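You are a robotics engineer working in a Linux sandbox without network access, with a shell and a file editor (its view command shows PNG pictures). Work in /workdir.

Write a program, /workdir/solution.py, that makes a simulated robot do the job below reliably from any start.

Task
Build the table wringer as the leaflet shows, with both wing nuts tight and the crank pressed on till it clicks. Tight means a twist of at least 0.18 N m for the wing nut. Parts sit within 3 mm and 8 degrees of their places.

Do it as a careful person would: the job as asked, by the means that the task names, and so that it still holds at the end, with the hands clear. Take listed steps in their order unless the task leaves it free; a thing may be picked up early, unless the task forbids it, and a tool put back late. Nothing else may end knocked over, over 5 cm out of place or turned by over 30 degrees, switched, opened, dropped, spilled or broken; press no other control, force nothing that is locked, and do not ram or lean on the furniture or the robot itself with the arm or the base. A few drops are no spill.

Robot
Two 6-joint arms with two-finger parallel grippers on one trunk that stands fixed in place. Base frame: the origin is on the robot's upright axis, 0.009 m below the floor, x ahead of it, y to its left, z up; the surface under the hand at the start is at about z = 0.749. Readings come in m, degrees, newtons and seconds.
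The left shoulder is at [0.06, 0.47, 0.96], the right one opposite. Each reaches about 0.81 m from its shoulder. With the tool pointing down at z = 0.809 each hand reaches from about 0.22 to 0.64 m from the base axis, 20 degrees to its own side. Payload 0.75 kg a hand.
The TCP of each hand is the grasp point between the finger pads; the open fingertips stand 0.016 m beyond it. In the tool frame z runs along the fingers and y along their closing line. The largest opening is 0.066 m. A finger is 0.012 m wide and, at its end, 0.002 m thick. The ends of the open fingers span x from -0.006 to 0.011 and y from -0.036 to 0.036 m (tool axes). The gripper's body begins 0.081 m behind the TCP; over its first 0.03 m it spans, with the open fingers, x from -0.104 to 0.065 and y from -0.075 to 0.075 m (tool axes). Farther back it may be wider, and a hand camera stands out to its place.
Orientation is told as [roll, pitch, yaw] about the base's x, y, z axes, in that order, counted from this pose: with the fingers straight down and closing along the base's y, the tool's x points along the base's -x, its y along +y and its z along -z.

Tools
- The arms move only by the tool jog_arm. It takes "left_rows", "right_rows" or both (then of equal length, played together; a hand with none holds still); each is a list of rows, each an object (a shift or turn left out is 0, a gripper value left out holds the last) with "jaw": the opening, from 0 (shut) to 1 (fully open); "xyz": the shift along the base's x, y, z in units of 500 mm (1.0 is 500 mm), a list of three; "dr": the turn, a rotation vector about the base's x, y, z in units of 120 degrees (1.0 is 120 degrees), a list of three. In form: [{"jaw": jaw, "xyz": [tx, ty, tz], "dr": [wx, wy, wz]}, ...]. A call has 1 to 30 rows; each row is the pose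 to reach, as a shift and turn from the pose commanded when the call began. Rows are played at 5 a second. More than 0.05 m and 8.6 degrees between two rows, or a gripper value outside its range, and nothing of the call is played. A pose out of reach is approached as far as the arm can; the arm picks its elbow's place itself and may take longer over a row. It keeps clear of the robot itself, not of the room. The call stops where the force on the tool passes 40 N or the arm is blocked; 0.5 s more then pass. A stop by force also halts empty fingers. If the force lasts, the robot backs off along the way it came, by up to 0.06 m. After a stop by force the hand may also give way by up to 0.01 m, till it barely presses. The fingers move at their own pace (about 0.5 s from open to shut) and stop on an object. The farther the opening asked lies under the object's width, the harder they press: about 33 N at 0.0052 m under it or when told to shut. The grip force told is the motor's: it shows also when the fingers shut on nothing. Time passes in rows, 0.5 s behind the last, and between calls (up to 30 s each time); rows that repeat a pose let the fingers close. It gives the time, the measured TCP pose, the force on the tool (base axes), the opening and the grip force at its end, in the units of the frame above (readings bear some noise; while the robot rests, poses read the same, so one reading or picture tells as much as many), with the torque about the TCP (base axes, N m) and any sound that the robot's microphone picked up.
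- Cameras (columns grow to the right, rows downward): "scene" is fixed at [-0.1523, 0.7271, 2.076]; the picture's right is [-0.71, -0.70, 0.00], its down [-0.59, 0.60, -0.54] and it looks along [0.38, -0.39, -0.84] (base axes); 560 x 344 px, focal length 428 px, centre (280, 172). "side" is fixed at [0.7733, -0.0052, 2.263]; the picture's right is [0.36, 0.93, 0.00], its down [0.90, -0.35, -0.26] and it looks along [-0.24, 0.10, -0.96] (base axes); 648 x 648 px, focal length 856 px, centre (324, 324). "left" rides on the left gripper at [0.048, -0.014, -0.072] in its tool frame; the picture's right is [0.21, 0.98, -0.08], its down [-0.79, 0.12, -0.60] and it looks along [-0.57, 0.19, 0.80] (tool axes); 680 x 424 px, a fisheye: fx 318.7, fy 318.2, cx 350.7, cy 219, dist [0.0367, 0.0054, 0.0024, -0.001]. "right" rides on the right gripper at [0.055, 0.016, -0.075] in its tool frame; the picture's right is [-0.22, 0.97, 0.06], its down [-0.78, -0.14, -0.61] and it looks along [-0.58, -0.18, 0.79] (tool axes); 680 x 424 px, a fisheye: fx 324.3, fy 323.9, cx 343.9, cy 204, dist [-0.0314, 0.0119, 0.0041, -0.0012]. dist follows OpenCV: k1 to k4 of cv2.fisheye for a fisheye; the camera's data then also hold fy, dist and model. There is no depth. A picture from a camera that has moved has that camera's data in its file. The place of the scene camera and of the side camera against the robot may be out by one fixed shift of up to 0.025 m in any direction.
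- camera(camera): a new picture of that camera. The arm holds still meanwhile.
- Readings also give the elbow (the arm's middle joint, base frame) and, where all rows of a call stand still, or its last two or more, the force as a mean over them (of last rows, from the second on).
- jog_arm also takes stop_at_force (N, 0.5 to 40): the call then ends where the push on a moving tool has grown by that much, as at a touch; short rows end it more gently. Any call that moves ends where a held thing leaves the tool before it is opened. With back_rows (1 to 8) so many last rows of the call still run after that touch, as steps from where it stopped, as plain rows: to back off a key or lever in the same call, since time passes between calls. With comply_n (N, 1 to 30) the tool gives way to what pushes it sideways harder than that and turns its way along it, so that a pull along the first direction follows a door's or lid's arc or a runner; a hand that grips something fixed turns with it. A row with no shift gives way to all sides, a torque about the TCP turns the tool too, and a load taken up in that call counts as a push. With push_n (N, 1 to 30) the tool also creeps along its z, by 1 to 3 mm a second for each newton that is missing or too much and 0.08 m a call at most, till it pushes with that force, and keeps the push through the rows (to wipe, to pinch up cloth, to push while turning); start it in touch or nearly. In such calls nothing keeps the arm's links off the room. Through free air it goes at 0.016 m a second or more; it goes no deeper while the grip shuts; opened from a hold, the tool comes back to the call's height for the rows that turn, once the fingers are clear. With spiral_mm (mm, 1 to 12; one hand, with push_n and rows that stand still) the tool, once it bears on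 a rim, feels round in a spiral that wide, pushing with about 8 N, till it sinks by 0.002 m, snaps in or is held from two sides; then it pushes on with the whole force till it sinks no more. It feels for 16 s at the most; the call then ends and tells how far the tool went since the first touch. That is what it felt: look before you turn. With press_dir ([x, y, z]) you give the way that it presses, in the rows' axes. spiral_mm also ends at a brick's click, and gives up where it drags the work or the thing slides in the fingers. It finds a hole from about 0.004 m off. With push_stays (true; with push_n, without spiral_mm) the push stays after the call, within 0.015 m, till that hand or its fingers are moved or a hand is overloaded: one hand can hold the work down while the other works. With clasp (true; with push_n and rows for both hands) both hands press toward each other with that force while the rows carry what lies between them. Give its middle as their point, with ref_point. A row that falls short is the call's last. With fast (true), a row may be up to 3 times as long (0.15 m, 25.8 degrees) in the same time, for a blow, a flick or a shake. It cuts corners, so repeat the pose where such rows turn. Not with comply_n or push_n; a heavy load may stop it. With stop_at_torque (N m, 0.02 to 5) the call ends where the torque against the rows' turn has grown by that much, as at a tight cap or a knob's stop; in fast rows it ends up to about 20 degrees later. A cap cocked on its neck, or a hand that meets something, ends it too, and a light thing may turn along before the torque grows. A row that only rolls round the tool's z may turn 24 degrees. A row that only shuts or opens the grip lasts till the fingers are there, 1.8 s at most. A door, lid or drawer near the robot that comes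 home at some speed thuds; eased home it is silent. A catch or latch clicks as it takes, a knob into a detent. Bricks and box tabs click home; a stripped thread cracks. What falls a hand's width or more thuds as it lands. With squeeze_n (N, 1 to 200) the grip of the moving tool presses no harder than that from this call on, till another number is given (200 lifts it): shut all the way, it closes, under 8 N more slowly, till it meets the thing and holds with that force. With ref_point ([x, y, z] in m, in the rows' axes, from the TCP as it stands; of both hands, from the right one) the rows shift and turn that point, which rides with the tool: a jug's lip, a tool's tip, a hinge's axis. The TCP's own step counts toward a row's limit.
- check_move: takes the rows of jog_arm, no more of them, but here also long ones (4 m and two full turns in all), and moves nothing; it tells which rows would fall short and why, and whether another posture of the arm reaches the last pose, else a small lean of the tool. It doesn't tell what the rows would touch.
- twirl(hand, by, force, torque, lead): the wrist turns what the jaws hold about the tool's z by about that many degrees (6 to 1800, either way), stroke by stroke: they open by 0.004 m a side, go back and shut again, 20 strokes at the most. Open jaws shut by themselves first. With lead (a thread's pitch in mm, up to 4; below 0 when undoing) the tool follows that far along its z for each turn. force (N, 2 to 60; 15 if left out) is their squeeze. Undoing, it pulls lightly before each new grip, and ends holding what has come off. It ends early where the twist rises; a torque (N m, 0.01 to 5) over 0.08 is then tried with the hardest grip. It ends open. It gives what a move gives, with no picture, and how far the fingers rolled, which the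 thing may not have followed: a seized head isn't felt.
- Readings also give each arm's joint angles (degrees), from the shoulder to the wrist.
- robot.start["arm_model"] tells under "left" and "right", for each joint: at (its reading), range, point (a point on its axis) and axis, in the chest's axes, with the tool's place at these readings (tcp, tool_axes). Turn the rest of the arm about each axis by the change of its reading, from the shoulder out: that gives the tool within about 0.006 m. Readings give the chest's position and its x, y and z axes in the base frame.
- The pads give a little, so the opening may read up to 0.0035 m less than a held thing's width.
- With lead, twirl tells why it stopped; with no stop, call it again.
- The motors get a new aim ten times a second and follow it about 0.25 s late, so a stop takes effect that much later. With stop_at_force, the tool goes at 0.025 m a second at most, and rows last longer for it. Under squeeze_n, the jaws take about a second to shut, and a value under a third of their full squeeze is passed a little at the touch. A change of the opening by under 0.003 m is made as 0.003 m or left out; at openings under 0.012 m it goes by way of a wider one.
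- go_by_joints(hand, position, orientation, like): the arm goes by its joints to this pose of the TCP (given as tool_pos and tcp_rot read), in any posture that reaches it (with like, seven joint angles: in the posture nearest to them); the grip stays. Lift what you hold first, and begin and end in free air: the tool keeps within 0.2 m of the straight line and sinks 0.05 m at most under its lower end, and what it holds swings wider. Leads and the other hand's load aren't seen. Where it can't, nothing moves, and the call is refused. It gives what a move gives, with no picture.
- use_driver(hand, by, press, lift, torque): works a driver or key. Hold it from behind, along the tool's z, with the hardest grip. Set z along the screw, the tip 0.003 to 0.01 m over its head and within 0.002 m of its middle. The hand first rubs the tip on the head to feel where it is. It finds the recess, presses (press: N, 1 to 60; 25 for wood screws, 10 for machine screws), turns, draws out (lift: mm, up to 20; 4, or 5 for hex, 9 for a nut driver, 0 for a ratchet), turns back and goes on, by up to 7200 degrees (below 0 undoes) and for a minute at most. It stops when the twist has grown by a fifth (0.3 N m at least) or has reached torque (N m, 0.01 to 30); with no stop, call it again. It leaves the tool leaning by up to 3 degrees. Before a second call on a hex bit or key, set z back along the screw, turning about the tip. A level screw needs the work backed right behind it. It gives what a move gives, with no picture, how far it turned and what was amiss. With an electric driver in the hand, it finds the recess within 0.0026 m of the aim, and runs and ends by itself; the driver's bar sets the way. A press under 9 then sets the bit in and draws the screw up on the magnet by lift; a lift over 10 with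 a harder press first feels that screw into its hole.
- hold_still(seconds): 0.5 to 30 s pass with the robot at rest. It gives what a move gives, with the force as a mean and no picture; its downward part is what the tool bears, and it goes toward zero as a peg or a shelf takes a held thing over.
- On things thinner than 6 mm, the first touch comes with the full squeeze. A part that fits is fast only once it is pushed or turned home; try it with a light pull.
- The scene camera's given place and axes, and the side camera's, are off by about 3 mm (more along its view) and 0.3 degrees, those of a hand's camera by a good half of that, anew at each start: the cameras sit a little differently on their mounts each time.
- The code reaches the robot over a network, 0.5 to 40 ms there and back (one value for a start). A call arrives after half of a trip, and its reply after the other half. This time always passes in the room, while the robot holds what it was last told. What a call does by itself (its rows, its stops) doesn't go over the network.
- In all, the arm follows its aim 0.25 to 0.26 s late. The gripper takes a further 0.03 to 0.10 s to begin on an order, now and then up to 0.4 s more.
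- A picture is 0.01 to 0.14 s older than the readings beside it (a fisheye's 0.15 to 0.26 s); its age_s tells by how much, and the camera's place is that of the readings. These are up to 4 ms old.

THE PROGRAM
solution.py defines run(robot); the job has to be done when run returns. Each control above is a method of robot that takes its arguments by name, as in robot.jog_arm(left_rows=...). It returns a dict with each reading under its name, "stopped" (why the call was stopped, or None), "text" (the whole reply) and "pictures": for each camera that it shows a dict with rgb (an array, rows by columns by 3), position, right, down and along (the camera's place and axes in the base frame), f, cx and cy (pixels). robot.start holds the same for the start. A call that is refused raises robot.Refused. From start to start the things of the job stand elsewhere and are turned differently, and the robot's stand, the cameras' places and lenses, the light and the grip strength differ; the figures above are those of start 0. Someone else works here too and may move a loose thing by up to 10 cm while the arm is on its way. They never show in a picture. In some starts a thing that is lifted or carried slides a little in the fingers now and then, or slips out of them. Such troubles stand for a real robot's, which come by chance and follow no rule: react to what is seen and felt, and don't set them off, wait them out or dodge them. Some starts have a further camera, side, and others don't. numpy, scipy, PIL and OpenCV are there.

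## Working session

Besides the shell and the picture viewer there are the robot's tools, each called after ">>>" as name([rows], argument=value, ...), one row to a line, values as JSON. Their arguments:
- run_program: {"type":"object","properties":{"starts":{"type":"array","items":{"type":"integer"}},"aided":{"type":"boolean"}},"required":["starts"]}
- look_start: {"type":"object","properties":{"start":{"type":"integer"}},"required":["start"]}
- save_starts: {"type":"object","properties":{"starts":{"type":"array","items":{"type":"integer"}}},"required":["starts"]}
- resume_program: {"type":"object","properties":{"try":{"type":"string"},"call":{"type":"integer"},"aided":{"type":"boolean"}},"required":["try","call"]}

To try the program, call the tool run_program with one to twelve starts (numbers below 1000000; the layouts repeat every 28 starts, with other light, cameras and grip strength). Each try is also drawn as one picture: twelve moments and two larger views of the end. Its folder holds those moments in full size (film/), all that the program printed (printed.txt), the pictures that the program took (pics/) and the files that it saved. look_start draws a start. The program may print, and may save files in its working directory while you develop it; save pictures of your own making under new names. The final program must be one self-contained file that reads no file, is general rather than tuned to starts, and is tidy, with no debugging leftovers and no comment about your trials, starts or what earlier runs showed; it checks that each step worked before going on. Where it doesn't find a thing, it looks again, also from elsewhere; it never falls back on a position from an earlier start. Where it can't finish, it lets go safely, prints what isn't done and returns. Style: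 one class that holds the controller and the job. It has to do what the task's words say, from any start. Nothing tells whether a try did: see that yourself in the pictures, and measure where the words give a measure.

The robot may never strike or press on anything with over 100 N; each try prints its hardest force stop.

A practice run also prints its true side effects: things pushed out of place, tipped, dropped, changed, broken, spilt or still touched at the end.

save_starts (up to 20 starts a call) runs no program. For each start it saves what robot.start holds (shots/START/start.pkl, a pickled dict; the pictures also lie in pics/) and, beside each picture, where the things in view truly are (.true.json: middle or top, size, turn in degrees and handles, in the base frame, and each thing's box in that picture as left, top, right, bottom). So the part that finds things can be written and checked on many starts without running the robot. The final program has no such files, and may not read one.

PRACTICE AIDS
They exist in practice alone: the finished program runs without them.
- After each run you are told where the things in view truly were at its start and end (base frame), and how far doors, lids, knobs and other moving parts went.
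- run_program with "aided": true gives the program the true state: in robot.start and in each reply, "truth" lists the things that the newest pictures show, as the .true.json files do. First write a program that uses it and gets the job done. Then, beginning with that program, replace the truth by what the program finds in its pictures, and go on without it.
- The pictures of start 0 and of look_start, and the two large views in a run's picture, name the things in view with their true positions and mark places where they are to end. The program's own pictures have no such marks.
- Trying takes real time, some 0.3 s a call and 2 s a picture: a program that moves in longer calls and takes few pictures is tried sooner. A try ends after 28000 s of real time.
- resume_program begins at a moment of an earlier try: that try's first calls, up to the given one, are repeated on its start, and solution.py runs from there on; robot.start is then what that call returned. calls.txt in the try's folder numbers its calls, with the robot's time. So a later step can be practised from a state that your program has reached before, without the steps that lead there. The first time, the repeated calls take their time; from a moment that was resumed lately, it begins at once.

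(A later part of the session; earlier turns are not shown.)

```bash
cd /workdir; cat src/g_move.py src/h_look.py src/i_plan.py
```

```text
# ---------------------------------------------------------------- the controller and the job

# Poses high over the table: azimuth, radius, tilt and roll, as for the left hand.
OUTLOOKS = [(22, 0.44, 5, 0), (10, 0.22, -15, -25), (-15, 0.24, -15, 0), (-55, 0.36, -12, 25),
            (-50, 0.49, 10, 0), (-25, 0.5, 12, -20), (-5, 0.42, -10, 0)]
PARKED = (5, 0.24, -5, 0)
SIDESTEPS = MM * np.array([(0, 0), (0, 0), (1, 0), (-1, 0), (0, 1), (0, -1), (2, 0), (-2, 0)])
RUB = MM * np.array([(5, 0, -2), (-5, 0, -2), (0, 4, -2), (0, -4, -2), (4, 0, -2), (-4, 0, -2), (0, 0, -1)])
SPOT_CORNERS = np.array([(x, y, 0.003) for x in (-0.012, 0.012) for y in (-0.012, 0.012)])


class Setback(Exception):
    """A step did not work out."""


class WringerJob:
    def __init__(self, robot):
        self.robot = robot
        self.arms = {name: Record(name=name, bias=np.zeros(11), lens_shift=SAME, tint=None,
                                  sag=np.zeros(6), load=None, command=None) for name in HANDS}
        for hand, arm in self.arms.items():
            arm.mount = inv(read_tool(robot.start, hand)) @ camera_of(robot.start["pictures"][hand])[1]
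        self.table, self.scale, self.busy = 0.74, 1.0, None
        self.sightings, self.things, self.swept = [], [], []
        self.note(robot.start)

    # ------------------------------------------------------------ moving

    def note(self, reply):
        self.reply = reply
        for arm in self.arms.values():
            arm.joints = postures(arm.name, read_tool(reply, arm.name))
            arm.tool = biased(arm.name, arm.bias, arm.joints)
            arm.width = reply[arm.name + "_width"]
        return reply

    def learn_sag(self, arm, travel):
        """Learns how far the joints rest from their command, friction aside."""
        lag = arm.joints - postures(arm.name, arm.command)
        shown = np.where(np.abs(travel) > 0.13, lag + np.sign(travel) * PLAY,
                         np.clip(arm.sag, lag - PLAY, lag + PLAY))
        arm.sag = arm.sag + (0.85 if norm(travel) > 10 else 0.6) * (shown - arm.sag)
        arm.aim = arm.joints

    def reset_command(self, arm, joints):
        """Goes to a posture by an absolute order, after which the commanded pose is known."""
        pose = forward(arm.name, joints)
        turn = Rotation.from_matrix((pose @ DOWN)[:3, :3]).as_euler("xyz", degrees=True)
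        side = -OUTWARD[arm.name]
        like = np.insert(joints * [side, 1, 1, side, 1, side], 2, 0)
        self.note(self.robot.go_by_joints(hand=arm.name, position=pose[:3, 3].tolist(),
                                          orientation=turn.tolist(), like=like.tolist()))
        arm.command, arm.aim, arm.sag, arm.in_step = pose, arm.joints, arm.joints - joints, True

    def follow(self, arm, path, opening=None, free=True, **options):
        """Plays postures as rows, leading each joint by its sag and friction.

        free tells that the move ends without touching anything. Gives why it stopped, if it did.
        """
        orders, mark, before = [], arm.aim, arm.joints
        lead = np.clip(postures(arm.name, arm.command) + arm.sag - arm.aim, -PLAY, PLAY) * 0.7
        for joints in path:
            going = np.abs(joints - mark) > 0.05
            before = np.where(going & ((joints - mark) * lead < 0), mark, before)
            lead = np.where(going, np.sign(joints - mark) * PLAY, lead)
            mark = np.where(going, joints, mark)
            orders.append(forward(arm.name, joints - arm.sag + lead))
        jaw = {} if opening is None else {"jaw": float(np.clip(opening / OPEN, 0, 1))}
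        for first in range(0, len(orders), 30):
            poses = [arm.command, *orders[first:first + 30]]
            strides = norm(np.reshape([gap(b, a) for a, b in zip(poses, poses[1:])], (-1, 2, 3)))
            fast = {"fast": True} if (strides > (0.049, 0.148)).any() else {}
            rows = [{"xyz": (step[:3] / 0.5).tolist(), "dr": (np.degrees(step[3:]) / 120).tolist(),
                     **jaw} for step in (gap(pose, arm.command) for pose in poses[1:])]
            self.note(self.robot.jog_arm(**{arm.name + "_rows": rows}, **fast, **options))
            arm.command, arm.aim = poses[-1], path[-1]
            if self.reply["stopped"]:
                self.lose_step(arm)
                return self.reply["stopped"]
        if free:
            self.learn_sag(arm, arm.joints - before)
        return None

    def lose_step(self, arm):
        """After a stop the robot commands the pose that it has reached."""
        arm.command, arm.aim, arm.in_step = forward(arm.name, arm.joints - arm.sag), arm.joints, False

    def line(self, arm, *poses, pace=0.03, **options):
        """Moves the tool straight from pose to pose."""
        rows = [arm.aim]
        for pose in poses:
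            start = biased(arm.name, arm.bias, rows[-1])
            step = gap(pose, start)
            path = solve(arm, np.array([moved(start, t * step) for t in np.linspace(0, 1, 25)]))
            if leeway(path).min() < min(-4, leeway(path[0])):
                raise Setback("it is out of reach")
            rows.extend(paced(arm.name, path, pace))
        return self.follow(arm, rows[1:], **options)

    def settle(self, arm, pose, within=1.0, tries=3, free=True):
        """Corrects the tool until it is within some millimetres of a pose, sideways above all."""
        for _ in range(tries):
            error = gap(pose, arm.tool)
            if norm(error[3:]) < np.radians(0.7 * within):
                error[3:] = 0
            if norm(error * [1, 1, 0.35, 0.03, 0.03, 0.03]) < within * MM:
                return
            goal = solve(arm, moved(arm.tool, error))
            self.follow(arm, paced(arm.name, np.linspace(arm.aim, goal, 3), 0.015), free=free)

    def take_turn(self, arm):
        """Only one arm at a time leaves its parking place."""
        if self.busy is not None and self.busy is not arm:
            self.go_aloft(self.busy, PARKED)
        self.busy = arm

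    def travel(self, arm, pose, opening=None):
        """Moves the tool to a pose by a route that keeps it and its load clear of everything."""
        self.take_turn(arm)
        goal = solve(arm, pose)
        if leeway(goal) < -4:
            raise Setback("it is out of reach")
        carried = finger_points(max(arm.width, opening or 0))
        if arm.load:
            carried = np.vstack([carried, apply(arm.hold, sketch(arm.load.kind.form))])
        route = safest_route(arm, goal, carried, self.ground(arm.load))
        if self.follow(arm, paced(arm.name, route, 0.04 if arm.load else 0.06), opening):
            raise Setback("the arm was stopped on its way")
        if not arm.in_step:
            self.reset_command(arm, postures(arm.name, arm.command))

    def go_aloft(self, arm, outlook):
        azimuth, radius, tilt, roll = outlook
        side = OUTWARD[arm.name]
        pose = polar(arm.name, side * azimuth, radius, 1.08, tilt, side * roll)
        if arm.command is None:
            self.reset_command(arm, solve(arm, pose))
        else:
            self.travel(arm, pose, OPEN)
        self.busy = None if outlook is PARKED else arm

    # ------------------------------------------------------------ looking

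    def snap(self, arm):
        """Takes a picture once the arm is at rest; the camera's place tells where it has got to."""
        time.sleep(0.25)
        picture = self.robot.camera(camera=arm.name)["pictures"][arm.name]
        lens, camera = camera_of(picture)
        arm.joints = postures(arm.name, camera @ inv(arm.mount))
        arm.tool = biased(arm.name, arm.bias, arm.joints)
        return Record(hand=arm.name, lens=lens, joints=arm.joints, rgb=picture["rgb"], width=arm.width)

    def develop(self, view):
        arm = self.arms[view.hand]
        view.mount, view.blurred = arm.lens_shift @ arm.mount, {}
        view.pose = biased(arm.name, arm.bias, view.joints) @ view.mount
        view.light = blur((view.rgb / np.float32(255)) ** 2.2, 0.7)
        view.odds = paint_odds(view.rgb, arm.tint)
        view.clear = clear_field(view.lens, view.rgb.shape[:2], view.mount, view.width)
        return view

    def look(self, arm):
        return self.develop(self.snap(arm))

    def tune_camera(self, arm, views):
        """Learns a camera's colour cast, and its true place from the open fingers in its view."""
        arm.tint = table_tint([view.rgb for view in views])
        for view in views[:4]:
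            self.develop(view)
            view.pose, view.clear = view.mount, np.ones_like(view.clear)
        prior = expect(shape(finger_solids(views[0].width / MM), 1.0), SAME, (2, 2, 2, 0.1, 0.1, 0.1))
        arm.lens_shift = shift(*-fit(views[:4], prior, (), hunt(views[0], prior)).pose[:3, 3])

    def survey(self):
        """Views of the whole table from high up."""
        views = []
        for arm in self.arms.values():
            taken = []
            for outlook in OUTLOOKS:
                self.go_aloft(arm, outlook)
                taken.append(self.snap(arm))
            self.go_aloft(arm, PARKED)
            if arm.tint is None:
                self.tune_camera(arm, taken)
            views += map(self.develop, taken)
        return views

    def inspect(self, spot, distance=0.2, ignoring=(), away_from=(), hands=HANDS):
        """A view of a spot from about a distance, from elsewhere than the given views."""
        ground, blocking, options = self.ground(), self.bodies(*ignoring), []
        way, slope, roll, far = np.reshape(np.meshgrid(
            np.arange(0, 360, 30), (12, 32, 52), np.arange(0, 360, 45), (1, 1.35, 1.8)), (4, -1))
        cameras = shift(*spot) @ rz(way) @ ry(slope) @ shift(z=distance * far) @ DOWN @ rz(roll)
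        eyes = cameras[:, :3, 3]
        hidden = sum(cast_all([(form, shift(*-spot - aside) @ pose) for form, pose in blocking],
                              unit(eyes - spot))[0] < 1 for aside in SPOT_CORNERS)
        again = sum(np.exp(-8 * norm(unit(eyes - spot) - unit(view.pose[:3, 3] - spot)) ** 2)
                    for view in away_from)
        for arm in (self.arms[hand] for hand in hands):
            tools = cameras @ rx(-12) @ inv(arm.mount)
            clear = headroom(ground, apply_each(tools, finger_points(OPEN)))[:, 3] > 0.015
            cost = (effort(arm, tools, OPEN, ground, 0) + 4 * far + 2 * hidden + 6 * again + np.abs(slope - 25) / 20
                    + np.where(clear, norm(solve(arm, tools) - arm.joints) / 60, np.inf))
            options.append((cost.min() + 2 * (arm is not self.busy), arm, tools[cost.argmin()]))
        cost, arm, tool = min(options, key=lambda option: option[0])
        if np.isinf(cost):
            raise Setback("no camera can get to see it")
        self.travel(arm, tool, OPEN)
        return self.look(arm)

    def sight(self, view, pose, anchor, reaches=(6, 3, 2)):
        prior = expect(self.frame.kind.form, pose, (25, 25, 25, 4, 4, 4), view.pose, view.pose[:3, 3])
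        found = fit([view], prior, reaches=reaches)
        if found.score > 0.33 and found.count > 120:
            seen = inv(view.pose) @ found.pose
            seen[:3, 3] /= self.scale
            play = np.diag(np.repeat([MM, np.radians(0.2)], 3) ** 2)
            weights = np.linalg.inv(np.linalg.cholesky(np.linalg.inv(found.firmness) + play))
            return [Record(hand=view.hand, joints=view.joints, mount=view.mount, seen=seen,
                           weights=weights, anchor=anchor, pose=found.pose,
                           worth=found.score ** 3 * found.count)]
        return []

    def recalibrate(self, views=()):
        start = [*self.arms["left"].bias, *self.arms["right"].bias, self.table / MM, self.scale * 100]
        x, self.frame.pose, self.residuals = adjust(self.sightings, start)
        self.arms["left"].bias, self.arms["right"].bias = x[:22].reshape(2, 11)
        self.table, self.scale = x[22] * MM, x[23] / 100
        for view in views:
            view.pose = biased(view.hand, self.arms[view.hand].bias, view.joints) @ view.mount

    def find_frame(self, views):
        self.frame = Record(kind=make_kinds(1.0)["frame"])
        spots = grid(0.015, self.table).reshape(-1, 3)
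        rough = []
        for view in views:
            guess = sweep([view], self.frame.kind.form, np.eye(4), spots, range(0, 180, 10), 1)[0]
            if guess.score > 0.4:
                rough += self.sight(view, guess.pose, None, (25, 15, 10, 6, 3, 2))
        anchor = level(max(rough, key=lambda item: item.worth).pose, self.table)
        for item in rough:
            item.anchor = anchor
            if item.pose[:3, 0] @ anchor[:3, 0] < 0:
                item.seen, item.pose = item.seen @ rz(180), item.pose @ rz(180)
        self.sightings = [item for item in rough if norm(gap(item.pose, anchor) * [3, 3, 3, 1, 1, 1]) < 0.35]
        for _ in range(2):
            self.recalibrate(views)
            self.frame.kind = make_kinds(self.scale)["frame"]
            self.sightings = []
            for view in views:
                prior = expect(self.frame.kind.form, self.frame.pose, (4, 4, 4, 1.2, 1.2, 0.8), view.pose, view.pose[:3, 3])
                self.sightings += self.sight(view, stepped(prior, hunt(view, prior)), self.frame.pose)
        self.recalibrate(views)

    def bodies(self, *without):
        return [(thing.kind.form, thing.pose) for thing in self.things
                if thing.pose is not None and not any(thing is other for other in without)]

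    def named(self, name):
        return [thing for thing in self.things if thing.kind.name == name]

    def search_large(self, views, thing, lies=1):
        """The likeliest find of a large thing in the views."""
        kind = self.kinds[thing.kind.name]
        spots = grid(np.clip(kind.form.radius / 12, 0.005, 0.015), self.table)
        spots, yaws, sizes = spots[within(spots, self.plot, 0)], np.arange(0, kind.period, 5), [kind]
        for other in self.things:
            shared = {other.kind.name, kind.name} <= {"rest", "grey roller", "cream roller"}
            if other is not thing and other.pose is not None and not shared:
                spots = spots[berth(spots, corners_of(other)) > 0.012]
        rollers = [middle(other) for other in self.things
                   if "roller" in other.kind.name and other.pose is not None]
        if kind.name == "rest" and rollers:
            spots, yaws = spots[norm(spots - np.mean(rollers, 0)) < 0.07], np.arange(60, 121, 2)
        if kind.name == "cream roller" and rollers and thing.last_seen is None:
            spots = spots[norm(spots - rollers[0]) < 0.22]
        if kind.name == "leaflet":
            spots, yaws = spots[spots[:, 0] > self.plot[0, 3]], np.arange(-110, -69, 5)
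            sizes = [make_kinds(scale)["leaflet"] for scale in (0.92, 0.98, 1.04)]
        finds = [found for size in sizes for lie in size.lies[:lies]
                 for found in find_large(views, size, lie, spots, yaws, self.bodies(thing))]
        return sorted(finds, key=lambda found: -found.score)

    def search_small(self, views, lies=1):
        """Looks closely at the busiest spots in the views until no small part is missing."""
        small = [thing for thing in self.things if thing.kind.small and not thing.seated]
        kinds, close = [kind for kind in self.kinds.values() if kind.small], []
        spots = busy_spots(views, grid(0.005, self.table), self.plot, self.bodies())
        spots = list(spots[:4 + 2 * sum(thing.pose is None for thing in small)])
        while spots and any(thing.pose is None for thing in small):
            spot = spots.pop(0)
            if any(berth(spot, corners_of(t)) < 0.006 for t in small if t.pose is not None):
                continue
            showing = [view for view in close if norm(view.pose[:3, 3] - spot) < 0.27
                       and unhidden(view, spot + 2.5 * SPOT_CORNERS, self.bodies(*small))[1].all()]
            view = showing[-1] if showing else self.inspect(spot)
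            close.append(view)
            for found in identify(view, kinds, lies, spot, self.bodies())[:1]:
                same = [thing for thing in small if thing.kind is found.kind]
                away = [0 if t.pose is None else norm(middle(t) - middle(found)) for t in same]
                if found.score > 0.12 and min(away, default=1) < 0.13:
                    same[np.argmin(away)].pose = found.pose
                    same[np.argmin(away)].score = found.score

    def tell_ends(self, thing, views):
        """Settles which way round a long thing lies, looking at its ends if need be."""
        kind, others = thing.kind, self.bodies(thing)
        views = best_views(views, kind.form, thing.pose, others, 6)
        shown = sum((marks_shown(view, kind, thing.pose, others) for view in views), np.zeros((2, 2)))
        for end in (*SIDES, *SIDES, None):
            lead = np.subtract(*shown[0] / (shown[1] + 5))
            if end is None or shown[1].min() > 20 and abs(lead) > 0.2:
                break
            views.append(self.inspect(apply(thing.pose, [end * 0.14, 0, kind.marks.centre[2]]),
                                      ignoring=[thing], away_from=views[-2:]))
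            shown += marks_shown(views[-1], kind, thing.pose, others)
        thing.pose = thing.pose @ rz(180 * (lead < 0))

    def map_table(self):
        """Finds the frame, calibrates the arms on it, and finds the table and all else on it."""
        views = self.survey()
        self.find_frame(views)
        self.kinds = make_kinds(self.scale)
        self.things = [self.frame] + [Record(kind=kind, pose=None, end=1, seated=False, grudges=0, last_seen=None)
                                      for kind in list(self.kinds.values())[1:] for _ in range(kind.count)]
        self.plot = find_table(views, self.frame.pose[:3, 3], self.table)
        for arm in self.arms.values():
            arm.tint = tint_within([view for view in views if view.hand == arm.name], self.plot)
        views = [self.develop(view) for view in views]
        for thing in self.things[1:]:
            for found in [] if thing.kind.small else self.search_large(views, thing)[:1]:
                if found.score > 0.65 or thing.kind.name not in STAGES:
                    thing.kind, thing.pose, thing.score = found.kind, found.pose, found.score
                else:
                    self.confirm_large(views, thing)
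        for drum in find_clutter(views, grid(0.01, self.table), self.plot, self.bodies()):
            if all(berth(middle(drum), apply(pose, form.corners)) > 0.04 for form, pose in self.bodies()):
                self.things.append(drum)
        self.search_small(views)
        for thing in self.things:
            if thing.pose is not None and thing.kind.marks:
                self.tell_ends(thing, views)

    def confirm_large(self, views, thing):
        """Looks more closely at the places where the views may show a large thing."""
        for guess in self.search_large(views, thing, 2)[:4]:
            view = self.inspect(middle(guess), 0.2 + thing.kind.form.radius / 2)
            for found in self.search_large([view], thing, 2)[:1]:
                if found.score > 0.6:
                    thing.pose, thing.score = found.pose, found.score
                    return [view]
        return []

    def search_again(self, thing):
        """Looks for a lost part round its last place, and then all over the table."""
        views = []
        for wide in (False, False, True) if thing.last_seen is not None else (True,):
            views = self.survey() if wide else [self.inspect(thing.last_seen, 0.32, away_from=views)]
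            if thing.kind.small:
                self.search_small(views, 4)
            else:
                views += self.confirm_large(views, thing)
            if thing.pose is not None:
                if thing.kind.marks:
                    self.tell_ends(thing, views)
                return
        raise Setback("it is nowhere to be seen")

    def lose(self, thing):
        thing.last_seen, thing.pose = np.append(middle(thing)[:2], self.table), None
        thing.grudges = 0

    def see_lying(self, view, thing, afresh):
        """Updates where a part lies from a view close over it."""
        kind, others = thing.kind, self.bodies(thing)
        slack = ((4, 7) if kind.small else (7, 3)) if afresh else (2, 2)
        finds = [track(view, lying(kind, thing.pose, *slack), others, 600)]
        if afresh and kind.small:
            spot = np.append(middle(thing)[:2], self.table)
            for guess in identify(view, [kind], 4 if finds[0].score < 0.25 else 1, spot, others)[:1]:
                if norm(gap(nearest_twin(kind, guess.pose, finds[0].pose), finds[0].pose)) > 0.004:
                    finds.append(fit([view], lying(kind, guess.pose, 2, 4), others))
        found = max(finds, key=lambda found: found.score)
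        self.trace("lying", view, thing, found)
        if found.score < 0.15 or found.weakest < 0.08:
            self.lose(thing)
            raise Setback("it is not where it was")
        thing.pose = nearest_twin(kind, found.pose, thing.pose)

    def see_frame(self, view, millimetres=3, degrees=1):
        """Where the frame is for the arm that took a view, with that arm's small errors."""
        prior = expect(self.frame.kind.form, self.frame.pose, (millimetres, millimetres, 2, 0.5, 0.5, degrees))
        held = self.arms[view.hand].load
        others = self.bodies(self.frame)
        found = track(view, prior, others, 300 if millimetres < 4 else 1500)
        self.trace("frame", view, self.frame, found)
        if found.score < 0.15:
            raise Setback("the frame is not where it was")
        return found.pose

    def see_load(self, arm, view):
        """Updates how a part sits in the fingers, where it may have slid."""
        thing, tips = arm.load, arm.tool @ TIP
        slack = np.array([2.5, 0.5, 2.5, 4 if thing.kind.name in ("pan", "crank") else 1.2,
                          6 if thing.kind.small else 3, 1.5])
        finds = [track(view, expect(thing.kind.form, arm.tool @ shift(x) @ arm.hold, slack * more, tips, tips[:3, 3]),
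                       self.bodies(thing), 800)
                 for x, more in ((0, 1), *((x, (1.3, 1, 2, 1, 1.5, 1)) for x in (-0.009, 0, 0.009)))]
        found = max(finds, key=lambda found: (found.score + found.weakest) * (1 + 0.25 * (found is finds[0])))
        self.trace("load", view, thing, found)
        if found.score < 0.13:
            raise Setback("it has slipped in the fingers")
        thing.pose, arm.hold = found.pose, inv(arm.tool) @ found.pose

    # ------------------------------------------------------------ planning

    def ground(self, *without, extra=()):
        return relief([*self.bodies(*without), *extra], self.table)

    def seatings(self, thing, frame_pose):
        """The poses in which a part may sit, and the efforts by arm, grip and pose."""
        name = thing.kind.name
        lined_up, _, let_go = np.array(STAGES[name]) * self.scale * MM
        seats = seat_of(name, thing.end, self.scale) @ turns_at_seat(name)
        ground = self.ground(thing, self.frame, extra=[(self.frame.kind.form, frame_pose)])
        efforts = grip_efforts(self.arms.values(), thing.kind, frame_pose @ short_of(name, seats, let_go),
                               ground, 0.01 + (name != "crank") * (lined_up - let_go))
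        efforts[:, [not grip.seats for grip in thing.kind.grips]] = np.inf
        return (seats[:, None] @ thing.kind.twins).reshape(-1, 4, 4), efforts.reshape(*efforts.shape[:2], -1)

    def next_leg(self, thing):
        """Plans a part's way to its seat, or out of the way of the frame if that is to move."""
        arms, ground, clearing = list(self.arms.values()), self.ground(thing), len(self.swept) > 0
        goal = self.swept[-1] if clearing else self.frame.pose
        final = self.seatings(thing, goal)[1].min(-1)
        if np.isinf(final.min()) and not clearing:
            raise Setback("no hand can reach its seat")
        tipped = thing.pose[2, :3] @ thing.kind.lies[0][2, :3] < 0.7
        try:
            return relay(arms, thing, self.stops_for(thing, 4 if tipped else 1),
                         np.minimum(final, 20) if clearing else final, ground,
                         self.ground(thing, extra=[(self.frame.kind.form, goal)]), clearing)
        except Setback:
            if thing.kind.name == "bar":
                return bar_slide(arms, thing, ground, self.plot)
            if thing.kind.small or thing.kind.name == "crank":
                return odd_pinch(arms, thing, ground)
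            raise

    def stops_for(self, thing, lies):
        ahead = self.ground(thing, extra=[(self.frame.kind.form, pose) for pose in self.swept[::-2]])
        return free_stops(thing.kind, ahead, self.plot, lies)

    def next_pulls(self):
        loose = [thing for thing in self.things if thing.kind.name in STAGES]
        rollers = [thing for thing in loose if "roller" in thing.kind.name]
        fixed = self.ground(self.frame, *(thing for thing in loose if "roller" not in thing.kind.name))
        return plan_tow(self.arms["left"], self.frame, self.kinds, self.scale, fixed,
                        self.ground(self.frame), self.plot, np.array([middle(t) for t in rollers]))

    def in_the_way(self):
        """The loose parts that the frame would meet or shut in, in the order to move them."""
        outer = self.frame.kind.form.corners[:8]
        rims, found = apply_each(np.array([self.frame.pose, *self.swept]), outer), []
        for thing in self.things:
            if thing.pose is None or thing.kind.name not in STAGES or "roller" in thing.kind.name:
                continue
            points = apply(thing.pose, sketch(thing.kind.form))
            gaps = [berth(points, rim).min() for rim in rims]
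            if min(gaps) < min(0.015, gaps[0] - 0.003) or gaps[-1] < min(0.03, gaps[0] - 0.003):
                found.append(thing)
            elif gaps[-1] < min(0.07, gaps[0]) or not thing.kind.small:
                later = self.ground(thing, self.frame, extra=[(self.frame.kind.form, self.swept[-1])])
                if grip_efforts(self.arms.values(), thing.kind, thing.pose, later).min() > 7:
                    found.append(thing)
        return sorted(found, key=lambda thing: (not thing.kind.small, -thing.kind.form.radius))
```

```bash
cd /workdir; cat src/c_parts.py src/f_plan.py
```

```text
# ---------------------------------------------------------------- the kit, in millimetres

PAINTS = ["none", "table", "green", "steel", "wood", "brass", "red", "cream", "grey", "white",
          "black"]
SIDES = (1, -1)
CHEEK, STUD = 135.0, 21.5   # the slotted cheeks along the frame's x, their studs along its y
POST_TOP, STUD_TOP, SLOT_FLOOR = 179.7, 206.0, 60.0


def frame_solids():
    solids = [box(-155, 155, -68, 68, 0, 7, "green")]
    for end in SIDES:
        x0, x1 = end * CHEEK - 10, end * CHEEK + 10
        solids += [box(end * 101.5, end * 104.5, -49.5, 49.5, 7, 13, "green"),
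                   box(-101.5, 101.5, end * 46.5, end * 49.5, 7, 13, "green"),
                   prism([(-62, 7), (62, 7), (31, 40), (-31, 40)], 0, x0, x1, "green"),
                   box(x0, x1, -6.75, 6.75, 40, SLOT_FLOOR, "green"),
                   lathe((end * CHEEK, STUD, 0), 2,
                         [(POST_TOP, 3), (STUD_TOP - 1, 3), (STUD_TOP, 2)], "steel")]
        for s in SIDES:
            post = [(s * 6.75, 40), (s * 31, 40), (s * 31, 156), (s * 13, 156), (s * 6.75, 148)]
            solids += [prism(post, 0, x0, x1, "green"),
                       box(x0, x1, s * 13, s * 31, 156, POST_TOP, "green")]
    return solids


def pan_solids():
    def ring(x, y, c):
        half = [(x, y - c), (x - c, y), (c - x, y), (-x, y - c)]
        return half + [(-a, -b) for a, b in half]
    outer, inner = ring(100, 45, 3.5), ring(97.5, 42.5, 2.5)
    walls = [prism([outer[i - 1], outer[i], inner[i], inner[i - 1]], 2, 0, 18, "white")
             for i in range(8)]
    return [prism(inner, 2, 0, 2, "white"), *walls]


def bearing_solids():
    ears = [box(a * 11, a * 15.5, b * 6, b * 17, 0, 20, "wood") for a in SIDES for b in SIDES]
    return [box(-15.5, 15.5, -6, 6, 0, 15.5, "wood"), *ears]


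def roller_solids(paint, reach):
    return [lathe((0, 0, 0), 0, [(-110, 20), (110, 20)], paint),
            lathe((0, 0, 0), 0, [(-156, 5), (-110, 5)], "steel"),
            lathe((0, 0, 0), 0, [(110, 5), (reach, 5)], "steel")]


def block_solids():
    flanges = [box(s * 11, s * 15.5, -17, 17, 0, 34.5, "brass") for s in SIDES]
    return [box(-11, 11, -6, 6, 0, 34.5, "brass"), *flanges,
            lathe((0, 0, 0), 2, [(34.5, 3), (46, 3)], "brass")]


def buffer_solids():
    return [lathe((0, 0, 0), 2, [(0, 10.5), (19, 10.5)], "red", [(0, 4.25), (19, 4.25)])]


def bar_solids():
    solids = [box(-115, 115, -16, 16, 0, 14, "green")]
    for end in SIDES:
        solids += [box(end * 115, end * 155, -31, 31, 0, 14, "green"),
                   lathe((end * CHEEK, STUD, 0), 2, [(13, 4.25), (14.05, 4.25)], "black")]
    return solids


def nut_solids():
    wing = np.array([(6.2, 3), (11.5, 4.7), (18, 15), (17.3, 20), (13.3, 21), (6.2, 11.7)])
    return [lathe((0, 0, 0), 2, [(0, 7.2), (12, 6.5)], "steel", [(0, 3.2), (12, 3.2)]),
            *(prism(wing * (s, 1), 0, -1.5, 1.5, "steel") for s in SIDES)]


def crank_solids():
    return [lathe((0, 0, 0), 2, [(0, 13), (28, 13)], "green"), box(0, 64, -8, 8, 23, 28, "green"),
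            lathe((56, 0, 0), 2, [(28, 8), (48, 10.5), (68, 11), (88, 8)], "red")]


def rest_solids():
    solids = [box(-130, 130, -4.2, 4.2, 0, 3, "wood")]
    for end in SIDES:
        solids.append(box(end * 130, end * 141, -58, 58, 0, 20, "wood"))
        solids += [box(end * 130, end * 141, y - 2.5, y + 2.5, 20, 28, "wood")
                   for y in (-47.5, -25, 25, 47.5)]
    return solids


def leaflet_solids():
    return [prism([(-98, 0), (98, 0), (59, 272)], 0, -215, 215, "white")]


def finger_solids(opening, knuckles=False):
    """The two fingers in the tool's frame; they toe in, so they hold with their tips."""
    def section(side, z, x0, x1, y0, y1):
        return [(x, side * (opening / 2 + y), z)
                for x, y in ((x0, y0), (x1, y0), (x1, y1), (x0, y1))]
    solids = [loft(section(s, 16, -2.6, 7.6, 0, 2), section(s, -30, -18.8, 16.8, 4.5, 22), "black")
              for s in SIDES]
    if knuckles:
        for s in SIDES:
            middle = section(s, -44, -25, 26, 3, 31)
            solids += [loft(section(s, -30, -19, 17, 4, 22), middle, "black"),
                       loft(middle, section(s, -80, -37, 30, 3, 38), "black")]
    return solids


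TIP = shift(2.5 * MM, 0, 12 * MM)   # where the fingertips hold, in the tool's frame
DOWN = np.diag([-1.0, 1.0, -1.0, 1.0])
LEANS = (0, 15, -15, 30, -30, 42, -42)


def pinches(point, across, width, leans=LEANS, seating=45, cost=0.0, room=7):
    """Grips at a point, closing along the y of across, from either side and at several leans.

    Those that lean by no more than seating also serve to put the part into the wringer.
    """
    return [Record(point=np.array(point, float), width=width, room=room, seats=abs(lean) <= seating,
                   turn=across @ ry(lean) @ rz(side) @ DOWN, cost=cost)
            for lean in leans for side in (0, 180)]


def sized(grips, scale):
    """Grips as tool poses in the part's axes, in metres."""
    return [Record(pose=shift(*grip.point * scale * MM) @ grip.turn @ inv(TIP), seats=grip.seats,
                   width=grip.width * scale * MM, cost=grip.cost,
                   opening=(grip.width * scale + 2 * grip.room) * MM) for grip in grips]


def grips_for(name):
    about = (*LEANS, 52, -52, 90, -90, 132, -132)
    if name == "frame":
        return [grip for s in SIDES for grip in pinches((CHEEK, s * 19, 128), rz(90), 20, room=9)]
    if name == "pan":
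        return [*(grip for x in (-16, 0, 16)
                  for grip in pinches((x, 43.8, 12), SAME, 2.5, seating=15, cost=abs(x) / 50)),
                *pinches((98.8, 0, 9), rz(90), 2.5, seating=-1, cost=4)]
    if "roller" in name:
        return [grip for x in (-9, 0, 9)
                for grip in pinches((x, 0, -6), SAME, 40, LEANS[:5], 15, abs(x) / 20)]
    if name == "bar":
        return [grip for x in (-25, 0, 25) for slant in (0, 13, -13)
                for grip in pinches((x, 0, 9 if slant else 7.5), rx(slant), 32, room=6,
                                    seating=20 - abs(x), cost=(abs(x) + abs(slant)) / 6)]
    if name == "bearing":
        return [*pinches((0, 0, 10), rz(90), 31, about, 15),
                *pinches((13, 0, 10), SAME, 34, about, -1, 1.5)]
    if name == "brass block":
        return [*pinches((0, 0, 22), rz(90), 31, about, 30),
                *pinches((13, 0, 20), SAME, 34, about, -1, 2)]
    if name == "buffer":
        return pinches((0, 0, 10), SAME, 21, about[:11], 15)
    if name == "wing nut":
        return pinches((0, 0, 15), SAME, 36, (*LEANS, 52, -52, 65, -65, 80, -80, 95, -95, 115, -115,
                                              135, -135), 0, room=6)
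    if name == "crank":
        hub = [(10, 0, (0, -20)), (8, 0, (15,)), (9, 22, (0, 20)), (8, 22, (30,)), (7, 22, (40,))]
        handle = [(62, roll, (0, 20, 35)) for roll in (0, 20, -20)]
        return [grip for s in SIDES
                for x, width, cost, places in ((0, 26, 0, hub), (56, 21.7, 1.5, handle))
                for z, roll, leans in places
                for grip in pinches((x, 0, z), rz(-s * roll) @ rx(s * 90) @ rz(s * 90), width,
                                    leans, cost=cost, room=6)]
    return []


def twins_of(name, period, scale):
    """The turns after which a thing looks and works the same."""
    twins = [rz(yaw) for yaw in range(0, 360, period)]
    if "roller" in name:
        twins = [twin @ rx(roll) for roll in (0, 14, -14, 28, -28) for twin in twins]
    if name == "buffer":
        twins += [shift(z=19 * MM * scale) @ rx(180) @ twin for twin in twins[::6]]
    return np.array(twins)


def make_kinds(scale):
    """The kinds of things at the kit's scale.

    A kind looks the same after a turn by its period about its z; it lies on the table in one of
    its lies, usually the first, with some wobble in height, roll and pitch. Its marks are the
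    solids that tell its two ends apart.
    """
    def kind(name, solids, count, period, turns=(SAME,), wobble=(1.5, 0.4, 0.4), raised=0, marks=()):
        small = max(norm(item.corners).max() for item in solids) < 60
        form, lies = shape(solids, scale, 1.5 if small else 4), []
        for turn in turns:
            corners = apply(turn, form.corners)
            middle = (corners.min(0) + corners.max(0)) / 2 * (not raised)
            lies.append(shift(*-middle[:2], raised * scale * MM - corners[:, 2].min()) @ turn)
        return name, Record(name=name, form=form, count=count, period=period, lies=lies,
                            wobble=wobble, small=small, grips=sized(grips_for(name), scale),
                            twins=twins_of(name, period, scale),
                            marks=shape(marks, scale, 1.5) if marks else None)

    frame, bar = frame_solids(), bar_solids()
    return dict([
        kind("frame", frame, 1, 360, marks=[item for item in frame if item.paint == "steel"]),
        kind("leaflet", leaflet_solids(), 1, 360, wobble=(2, 2, 0.5)),
        kind("bar", bar, 1, 360, marks=[item for item in bar if item.paint == "black"]),
        kind("grey roller", roller_solids("grey", 156), 1, 180, wobble=(3, 0.01, 1), raised=5),
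        kind("pan", pan_solids(), 1, 180),
        kind("cream roller", roller_solids("cream", 180), 1, 360, wobble=(3, 0.01, 1), raised=5,
             marks=[lathe((0, 0, 0), 0, [(160, 5), (180, 5)], "steel")]),
        kind("rest", rest_solids(), 1, 180),
        kind("crank", crank_solids(), 1, 360, (rx(92), rx(-92)), (1.5, 2, 2)),
        kind("buffer", buffer_solids(), 2, 30, (SAME, ry(90))),
        kind("brass block", block_solids(), 2, 180, (SAME, rx(90), ry(90))),
        kind("bearing", bearing_solids(), 2, 180, (SAME, rx(90), ry(90), rx(180))),
        kind("wing nut", nut_solids(), 2, 180, (ry(95), SAME), (1.5, 8, 3)),
    ])



# ---------------------------------------------------------------- room on the table

CELL, MAP_CORNER, MAP_SIZE = 2.5 * MM, np.array([-0.1, -1.0]), np.array([460, 880])
MARGINS = np.array([1.5, 4, 7, 12, 20, 32]) * MM


def level(pose, height):
    """The pose with the same place and heading that stands upright at a height."""
    return shift(*pose[:2, 3], height) @ rz(heading(pose[:3, 0]))


def grid(step, height):
    x, y = np.mgrid[0.17:0.9:step, -0.85:1.1:step]
    return np.dstack([x, y, np.full_like(x, height)])


def middle(thing):
    return apply(thing.pose, thing.kind.form.centre)


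def corners_of(thing):
    return apply(thing.pose, thing.kind.form.corners)


def berth(points, corners):
    """How far, seen from above, points lie outside the hull of some corners."""
    sides = ConvexHull(corners[:, :2]).equations
    return (points[..., :2] @ sides[:, :2].T + sides[:, 2]).max(-1)


def sketch(form, count=60):
    """A few points spread over a shape's edges."""
    points = np.vstack([form.corners, form.points, form.rims[:, :3] - form.rims[:, 6:7] * [0, 0, 1]
                        * np.abs(form.rims[:, 3:4])])
    chosen, far = [], norm(points - form.centre)
    while len(chosen) < count and far.max() > 0.011:
        chosen.append(points[far.argmax()])
        far = np.minimum(far if len(chosen) > 1 else np.inf, norm(points - chosen[-1]))
    return np.array(chosen)


def cells_of(points):
    return np.clip((points[..., :2] - MAP_CORNER) / CELL + 0.5, 0, MAP_SIZE - 1).astype(np.int32)


def relief(bodies, table):
    """Heights of the table, the robot's stand and the bodies, widened by each of the margins."""
    x, y = MAP_CORNER[:, None, None] + CELL * np.mgrid[:MAP_SIZE[0], :MAP_SIZE[1]]
    heights = np.where((x < 0.18) & (np.abs(y) < 0.64), 0.85, table).astype(np.float32)
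    heights[np.hypot(x - 0.06, np.abs(y) - 0.47) < 0.085] = 1.0
    for form, pose in bodies:
        cells = cells_of(apply(pose, form.corners))
        area = tuple(slice(a, b + 1) for a, b in zip(cells.min(0), cells.max(0)))
        eye = apply(pose, form.centre) + [0, 0, 60]
        beams = unit(np.dstack([x[area], y[area], 0 * x[area] + table]).reshape(-1, 3) - eye)
        top = eye[2] + cast(form, apply(inv(pose), eye), beams @ pose[:3, :3])[0] * beams[:, 2]
        heights[area] = np.maximum(heights[area], top.reshape(x[area].shape))
    discs = [np.uint8(np.hypot(*np.mgrid[-13:14, -13:14]) <= m / CELL + 0.5) for m in MARGINS]
    return Record(table=table, tops=np.dstack([cv2.dilate(heights, disc) for disc in discs])
                  .reshape(-1, len(MARGINS)))


def headroom(ground, points):
    """For each set of points and each margin, the least height above the relief."""
    cells = cells_of(points)
    tops = ground.tops[cells[..., 0] * MAP_SIZE[1] + cells[..., 1]]
    return (points[..., 2:].astype(np.float32) - tops).min(-2)


def finger_points(opening):
    sections = [(16, -2.6, 7.6, 0, 2), (8, -5.4, 9.2, 1, 5.5), (0, -8.2, 10.8, 1.5, 9),
                (-12, -12.5, 13.2, 3, 14), (-30, -19, 17, 4, 22), (-44, -25, 26, 3, 31),
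                (-62, -31, 28, 3, 35)]
    return np.array([(x, side * (opening / MM / 2 + y), z) for z, x0, x1, y0, y1 in sections
                     for side in SIDES for x, y in ((x0, y0), (x0, y1), (x1, y0), (x1, y1),
                                                    ((x0 + x1) / 2, y1))]) * MM


def palm_points():
    across = np.interp(np.linspace(-108, 72, 9), [-108, -45, 45, 72], [32, 77, 77, 36])
    points = [(x, y, -60) for x in (32, 51, 70) for y in (-34, -12, 12, 34)]
    for x, half in zip(np.linspace(-108, 72, 9), across):
        points += [(x, y, -78) for y in np.linspace(-half, half, round(half / 11) + 1)]
        points += [(x, side * half, z) for side in SIDES for z in (-112, -145)]
    return np.array(points) * MM


PALM = palm_points()


def arm_points(tools, joints):
    """Points on the gripper's body and under the forearm."""
    waist, slope = np.radians(joints[..., 0]), np.radians(joints[..., 1] + joints[..., 2])
    along = np.stack([np.cos(waist) * np.sin(slope), np.sin(waist) * np.sin(slope), np.cos(slope)], -1)
    aside = np.stack([-np.sin(waist), np.cos(waist), 0 * waist], -1)
    axes = np.stack([along, aside, np.cross(aside, along)], -2)
    forearm = np.array([(-back, y, 0.04) for back in np.arange(0, 0.23, 0.028) for y in (-0.03, 0, 0.03)])
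    wrist = apply_each(tools, np.array([[0, 0, -HAND]]))
    return np.concatenate([apply_each(tools, PALM), wrist + forearm @ axes], -2)


def effort(arm, tools, opening, ground, rise=0.04):
    """How awkward it is for an arm to bring its tool to each pose; infinite where it cannot."""
    joints = solve(arm, tools)
    room = np.minimum(leeway(joints), leeway(solve(arm, shift(z=rise) @ tools)) + 2)
    cost = np.where(room > 0, 4 * np.exp(-np.maximum(room, 0) / 6) + 2 * (1 + tools[..., 2, 2]), np.inf)
    can = np.isfinite(cost)
    fingers = headroom(ground, apply_each(tools[can], finger_points(opening))) > -1.5 * MM
    cost[can] += np.array([np.inf, 3, 1, 0.3, 0, 0, 0])[fingers.sum(-1)]
    can = np.isfinite(cost)
    body = headroom(ground, arm_points(tools[can], joints[can])) > MARGINS * 0.7
    cost[can] += np.array([np.inf, 8, 3, 1.2, 0.4, 0, 0])[body.sum(-1)]
    return cost


def grip_efforts(arms, kind, poses, ground, rise=0.04):
    """Efforts by arm, grip, pose and twin for holding a thing at some poses."""
    twins = np.reshape(poses, (-1, 1, 4, 4)) @ kind.twins
    return np.array([[effort(arm, twins @ grip.pose, grip.opening, ground, rise) + grip.cost
                      + slant_cost(kind, twins @ grip.pose) for grip in kind.grips] for arm in arms])


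def slant_cost(kind, tools):
    """The fingers close level, unless they hold something round."""
    round_thing = "roller" in kind.name or kind.name == "crank"
    return np.where(round_thing | (np.abs(tools[..., 2, 1]) < 0.25), 0, np.inf)


def relay(arms, thing, stops, final, ground, later, must_stop):
    """The first leg of the easiest way to get a thing into a grip from which it can be seated.

    final holds the effort of seating by arm and grip; on the way the thing may be put down at
    any of the stops, for another grip or the other arm.
    """
    here = grip_efforts(arms, thing.kind, thing.pose, ground)[:, :, 0] + thing.grudges
    onward = final + (np.inf if must_stop else 0)
    if (here.min(-1) + onward).min() > 9:
        there = grip_efforts(arms, thing.kind, stops.poses, later)
        holding, least = final, there.min(-1)
        for _ in range(4):
            lying_there = (least + holding[..., None]).min((0, 1))[stops.settles]
            through = least + lying_there + stops.costs + 5
            holding = np.minimum(final, through.min(-1, initial=np.inf))
        onward = np.minimum(onward, through.min(-1, initial=np.inf))
    total = here + onward[..., None]
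    a, g, t = np.unravel_index(total.argmin(), total.shape)
    if np.isinf(total.min()):
        raise Setback("no grip is within reach")
    leg = Record(arm=arms[a], grip=thing.kind.grips[g], twin=thing.kind.twins[t], choice=(a, g),
                 stop=None, lifts=True, cost=total.min())
    if must_stop or onward[a, g] < final[a, g]:
        i = through[a, g].argmin()
        twin = thing.kind.twins[there[a, g, i].argmin()]
        leg.stop, leg.settled = stops.poses[i] @ twin, stops.poses[stops.settles[i]]
    return leg


def odd_pinch(arms, thing, ground):
    """The easiest way to pinch a small thing about its middle, whichever way it is turned."""
    points, best = apply(thing.pose, sketch(thing.kind.form)), Record(cost=np.inf)
    boss = {"wing nut": (0, 0, 0.007), "crank": (0, 0, 0.013)}.get(thing.kind.name)
    centre = apply(thing.pose, boss or thing.kind.form.centre)
    points = points[norm(points - centre) < 0.036]
    for yaw in range(0, 360, 15):
        extent = apply(rz(-yaw), points - centre)[:, 1]
        opening = min(np.ptp(extent) + 0.009, OPEN)
        tools = (shift(*centre) @ rz(yaw) @ shift(y=(extent.min() + extent.max()) / 2)
                 @ ry(np.arange(-50, 51, 10)) @ DOWN @ inv(TIP))
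        for arm in arms:
            costs = effort(arm, tools, opening, ground, 0.02) + 30 * opening
            if costs.min() < best.cost:
                grip = Record(pose=inv(thing.pose) @ tools[costs.argmin()], width=None, opening=opening)
                best = Record(arm=arm, grip=grip, twin=SAME, stop=None, lifts=True, cost=costs.min())
    if np.isinf(best.cost):
        raise Setback("no hand can get at it")
    return best


def bar_slide(arms, bar, ground, plot):
    """A way to slide the bar by a corner of its head to where it can be lifted by its middle."""
    scale, centre, legs = bar.kind.form.high[0] / 155, middle(bar), []
    steps = [np.append(rz(way)[:3, 0] * length, [0, 0, turn]) for way in range(0, 360, 30)
             for length in (0.05, 0.1, 0.15) for turn in (0, 0.5, -0.5)]
    paths = np.array([[moved(bar.pose, t * step) for t in (0.2, 0.4, 0.6, 0.8, 1)] for step in steps])
    points = apply_each(paths, sketch(bar.kind.form) * [1, 1, 0])
    stops = paths[(headroom(ground, points)[..., 1] > -0.005).all(1) & within(points, plot, 0).all((1, 2)), -1]
    onward = np.minimum(grip_efforts(arms, bar.kind, stops, ground).min((0, 1, 3)), 100 * stops[:, 0, 3])
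    lugs = [grip for x in SIDES for y in SIDES for grip in pinches((x * CHEEK, y * 26, 7.5), rz(90), 40)]
    for arm, grip in ((arm, grip) for grip in sized(lugs, scale / MM) for arm in arms):
        costs = effort(arm, np.vstack([[bar.pose], stops]) @ grip.pose, grip.opening, ground, 0.01)
        legs += [Record(arm=arm, grip=grip, twin=SAME, stop=stop, lifts=False, cost=cost)
                 for stop, cost in zip(stops, costs[0] + costs[1:] + onward) if np.isfinite(cost)]
    if not legs:
        raise Setback("no hand can get at it")
    return min(legs, key=lambda leg: leg.cost + 5 * norm(leg.stop[:3, 3] - centre))


def free_stops(kind, ground, plot, lies=1, count=500):
    """Poses on the bare table in which a thing may be put down, most of them between the arms."""
    dice = np.random.default_rng(0)
    x, y, yaw, luck = dice.uniform([0.2, -0.5, 0, 0], [0.75, 1, 360, 1], (60 * count, 4)).T
    nearer, farther = (np.hypot(x - 0.06, np.abs(y) + side * 0.47) for side in (-1, 1))
    keep = (nearer < 0.66) & ((farther < 0.7) | (luck < (0.12 if kind.small else 1)))
    places = shift(x[keep], y[keep], ground.table) @ rz(yaw[keep])
    lies = [(lie, 0) for lie in kind.lies[:lies + (kind.name in ("crank", "wing nut"))]]
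    if "roller" in kind.name:
        lies = [(shift(z=kind.form.high[2]), 4)]
    points = np.vstack([apply(lie, sketch(kind.form)) for lie, _ in lies]) * [1, 1, 0]
    points = apply_each(places, np.vstack([points, points[:24] * [1, 0.2, 0]]))
    free = (headroom(ground, points) > -2 * MM).sum(1) * within(points, plot, 0.04 * kind.small).all(1)
    chosen = np.flatnonzero(free >= 4 + kind.small)[:count * 2 // len(kind.twins) // len(lies)]
    settles = list(range(len(lies)))
    if kind.name == "wing nut":
        for lean in (10, -10, 18, -18):
            lies.append((shift(z=abs(lean) * 0.125 * MM) @ ry(lean), (lean / 12) ** 2))
            settles.append(1)
    return Record(poses=np.vstack([places[chosen] @ lie for lie, _ in lies]),
                  costs=np.concatenate([(6 - free[chosen]) * 0.7 + cost for _, cost in lies]),
                  settles=np.concatenate([np.arange(len(chosen)) + i * len(chosen) for i in settles]))


def raised(arm, joints, height):
    """The posture with the tool that much higher, drawn in as far as the arm's reach demands."""
    if not height:
        return joints
    pose = shift(z=height) @ forward(arm.name, joints)
    wrist = pose[:3, 3] - HAND * pose[:3, 2] - SHOULDER[arm.name]
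    most = np.sqrt(max(0.598 ** 2 - wrist[2] ** 2, 0.01))
    pose[:2, 3] -= unit(wrist[:2]) * max(0, norm(wrist[:2]) - most)
    return np.clip(postures(arm.name, pose), JOINT_LOW, JOINT_HIGH)


def safest_route(arm, goal, carried, ground):
    """Postures from the arm's aim to the goal that keep the hand and its load off the relief."""
    heights, best = (0, 0.04, 0.1, 0.17, 0.26), (np.inf, None)
    ups, downs = ([raised(arm, joints, height) for height in heights
                   if not height or forward(arm.name, joints)[2, 3] + height < ground.table + 0.42]
                  for joints in (arm.aim, goal))

    def leg(a, b):
        path = np.linspace(a, b, 2 + int(norm((b - a) * [1, 1, 0.6, 0.4, 0.4, 0.3]) / 1.5))
        tools = biased(arm.name, arm.bias, path)
        points = np.concatenate([apply_each(tools, carried), arm_points(tools, path)], 1)
        risk = np.array([400, 60, 25, 10, 4, 2, 1])[(headroom(ground, points) > MARGINS).sum(1)]
        return (risk[1:] + risk[:-1]) @ norm(np.diff(points, axis=0)).max(1), list(path[1:])

    climbs, descents = ([leg(a, b) for a, b in zip(ups, ups[1:])],
                        [leg(b, a) for a, b in zip(downs, downs[1:])])
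    for i, j in np.ndindex(len(ups), len(downs)):
        legs = [*climbs[:i], leg(ups[i], downs[j]), *descents[:j][::-1]]
        cost = sum(cost for cost, _ in legs)
        if cost < best[0]:
            best = cost, [arm.aim, *(joints for _, path in legs for joints in path)]
    return np.array(best[1])


def seat_of(name, end, scale):
    """Where a part belongs, in the frame's axes; end tells which cheek it goes to."""
    x, y, z = {"pan": (0, 0, 7), "bearing": (CHEEK, 0, SLOT_FLOOR), "cream roller": (0, 0, 80.5),
               "grey roller": (0, 0, 120.5), "brass block": (CHEEK, 0, 125.5),
               "buffer": (CHEEK, 0, 160), "bar": (0, 0, POST_TOP),
               "wing nut": (CHEEK, STUD, POST_TOP + 14), "crank": (157, 0, 80.5)}[name]
    return shift(*np.array([x * end, y, z]) * scale * MM) @ ry(90 * (name == "crank"))


def turns_at_seat(name):
    """The turns about its own z that a part is free to have at its seat."""
    return rz(np.arange(0, 360, 15)) if name in ("wing nut", "crank") else SAME[None]


def short_of(name, seat, distance):
    """The pose in which a part has that far left to go to its seat, in the frame's axes."""
    return (shift(x=distance) if name == "crank" else shift(z=distance)) @ seat


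def misfit(name, pose, place):
    """The gap from a place to a part's pose in the frame's axes, but for the turn that is free."""
    if name in ("pan", "bearing", "brass block", "bar"):
        return gap(pose, place)
    axis = 0 if "roller" in name else 2
    return np.append((pose - place)[:3, 3], np.cross(place[:3, axis], pose[:3, axis]))


def sits(error):
    return norm(error[:3]) < 2.6 * MM and norm(error[3:]) < np.radians(6)


# Heights above its seat at which a part is lined up, first meets the wringer, and is let go.
STAGES = {"pan": (14, 6, 0), "bearing": (127, 119.7, 62), "cream roller": (112, 92, 0),
          "grey roller": (72, 52, 0), "brass block": (61, 54.2, 0), "buffer": (26, 11.5, 0),
          "bar": (33, 26.3, 0), "wing nut": (19, 12.3, 0), "crank": (31, 23, 7)}
```

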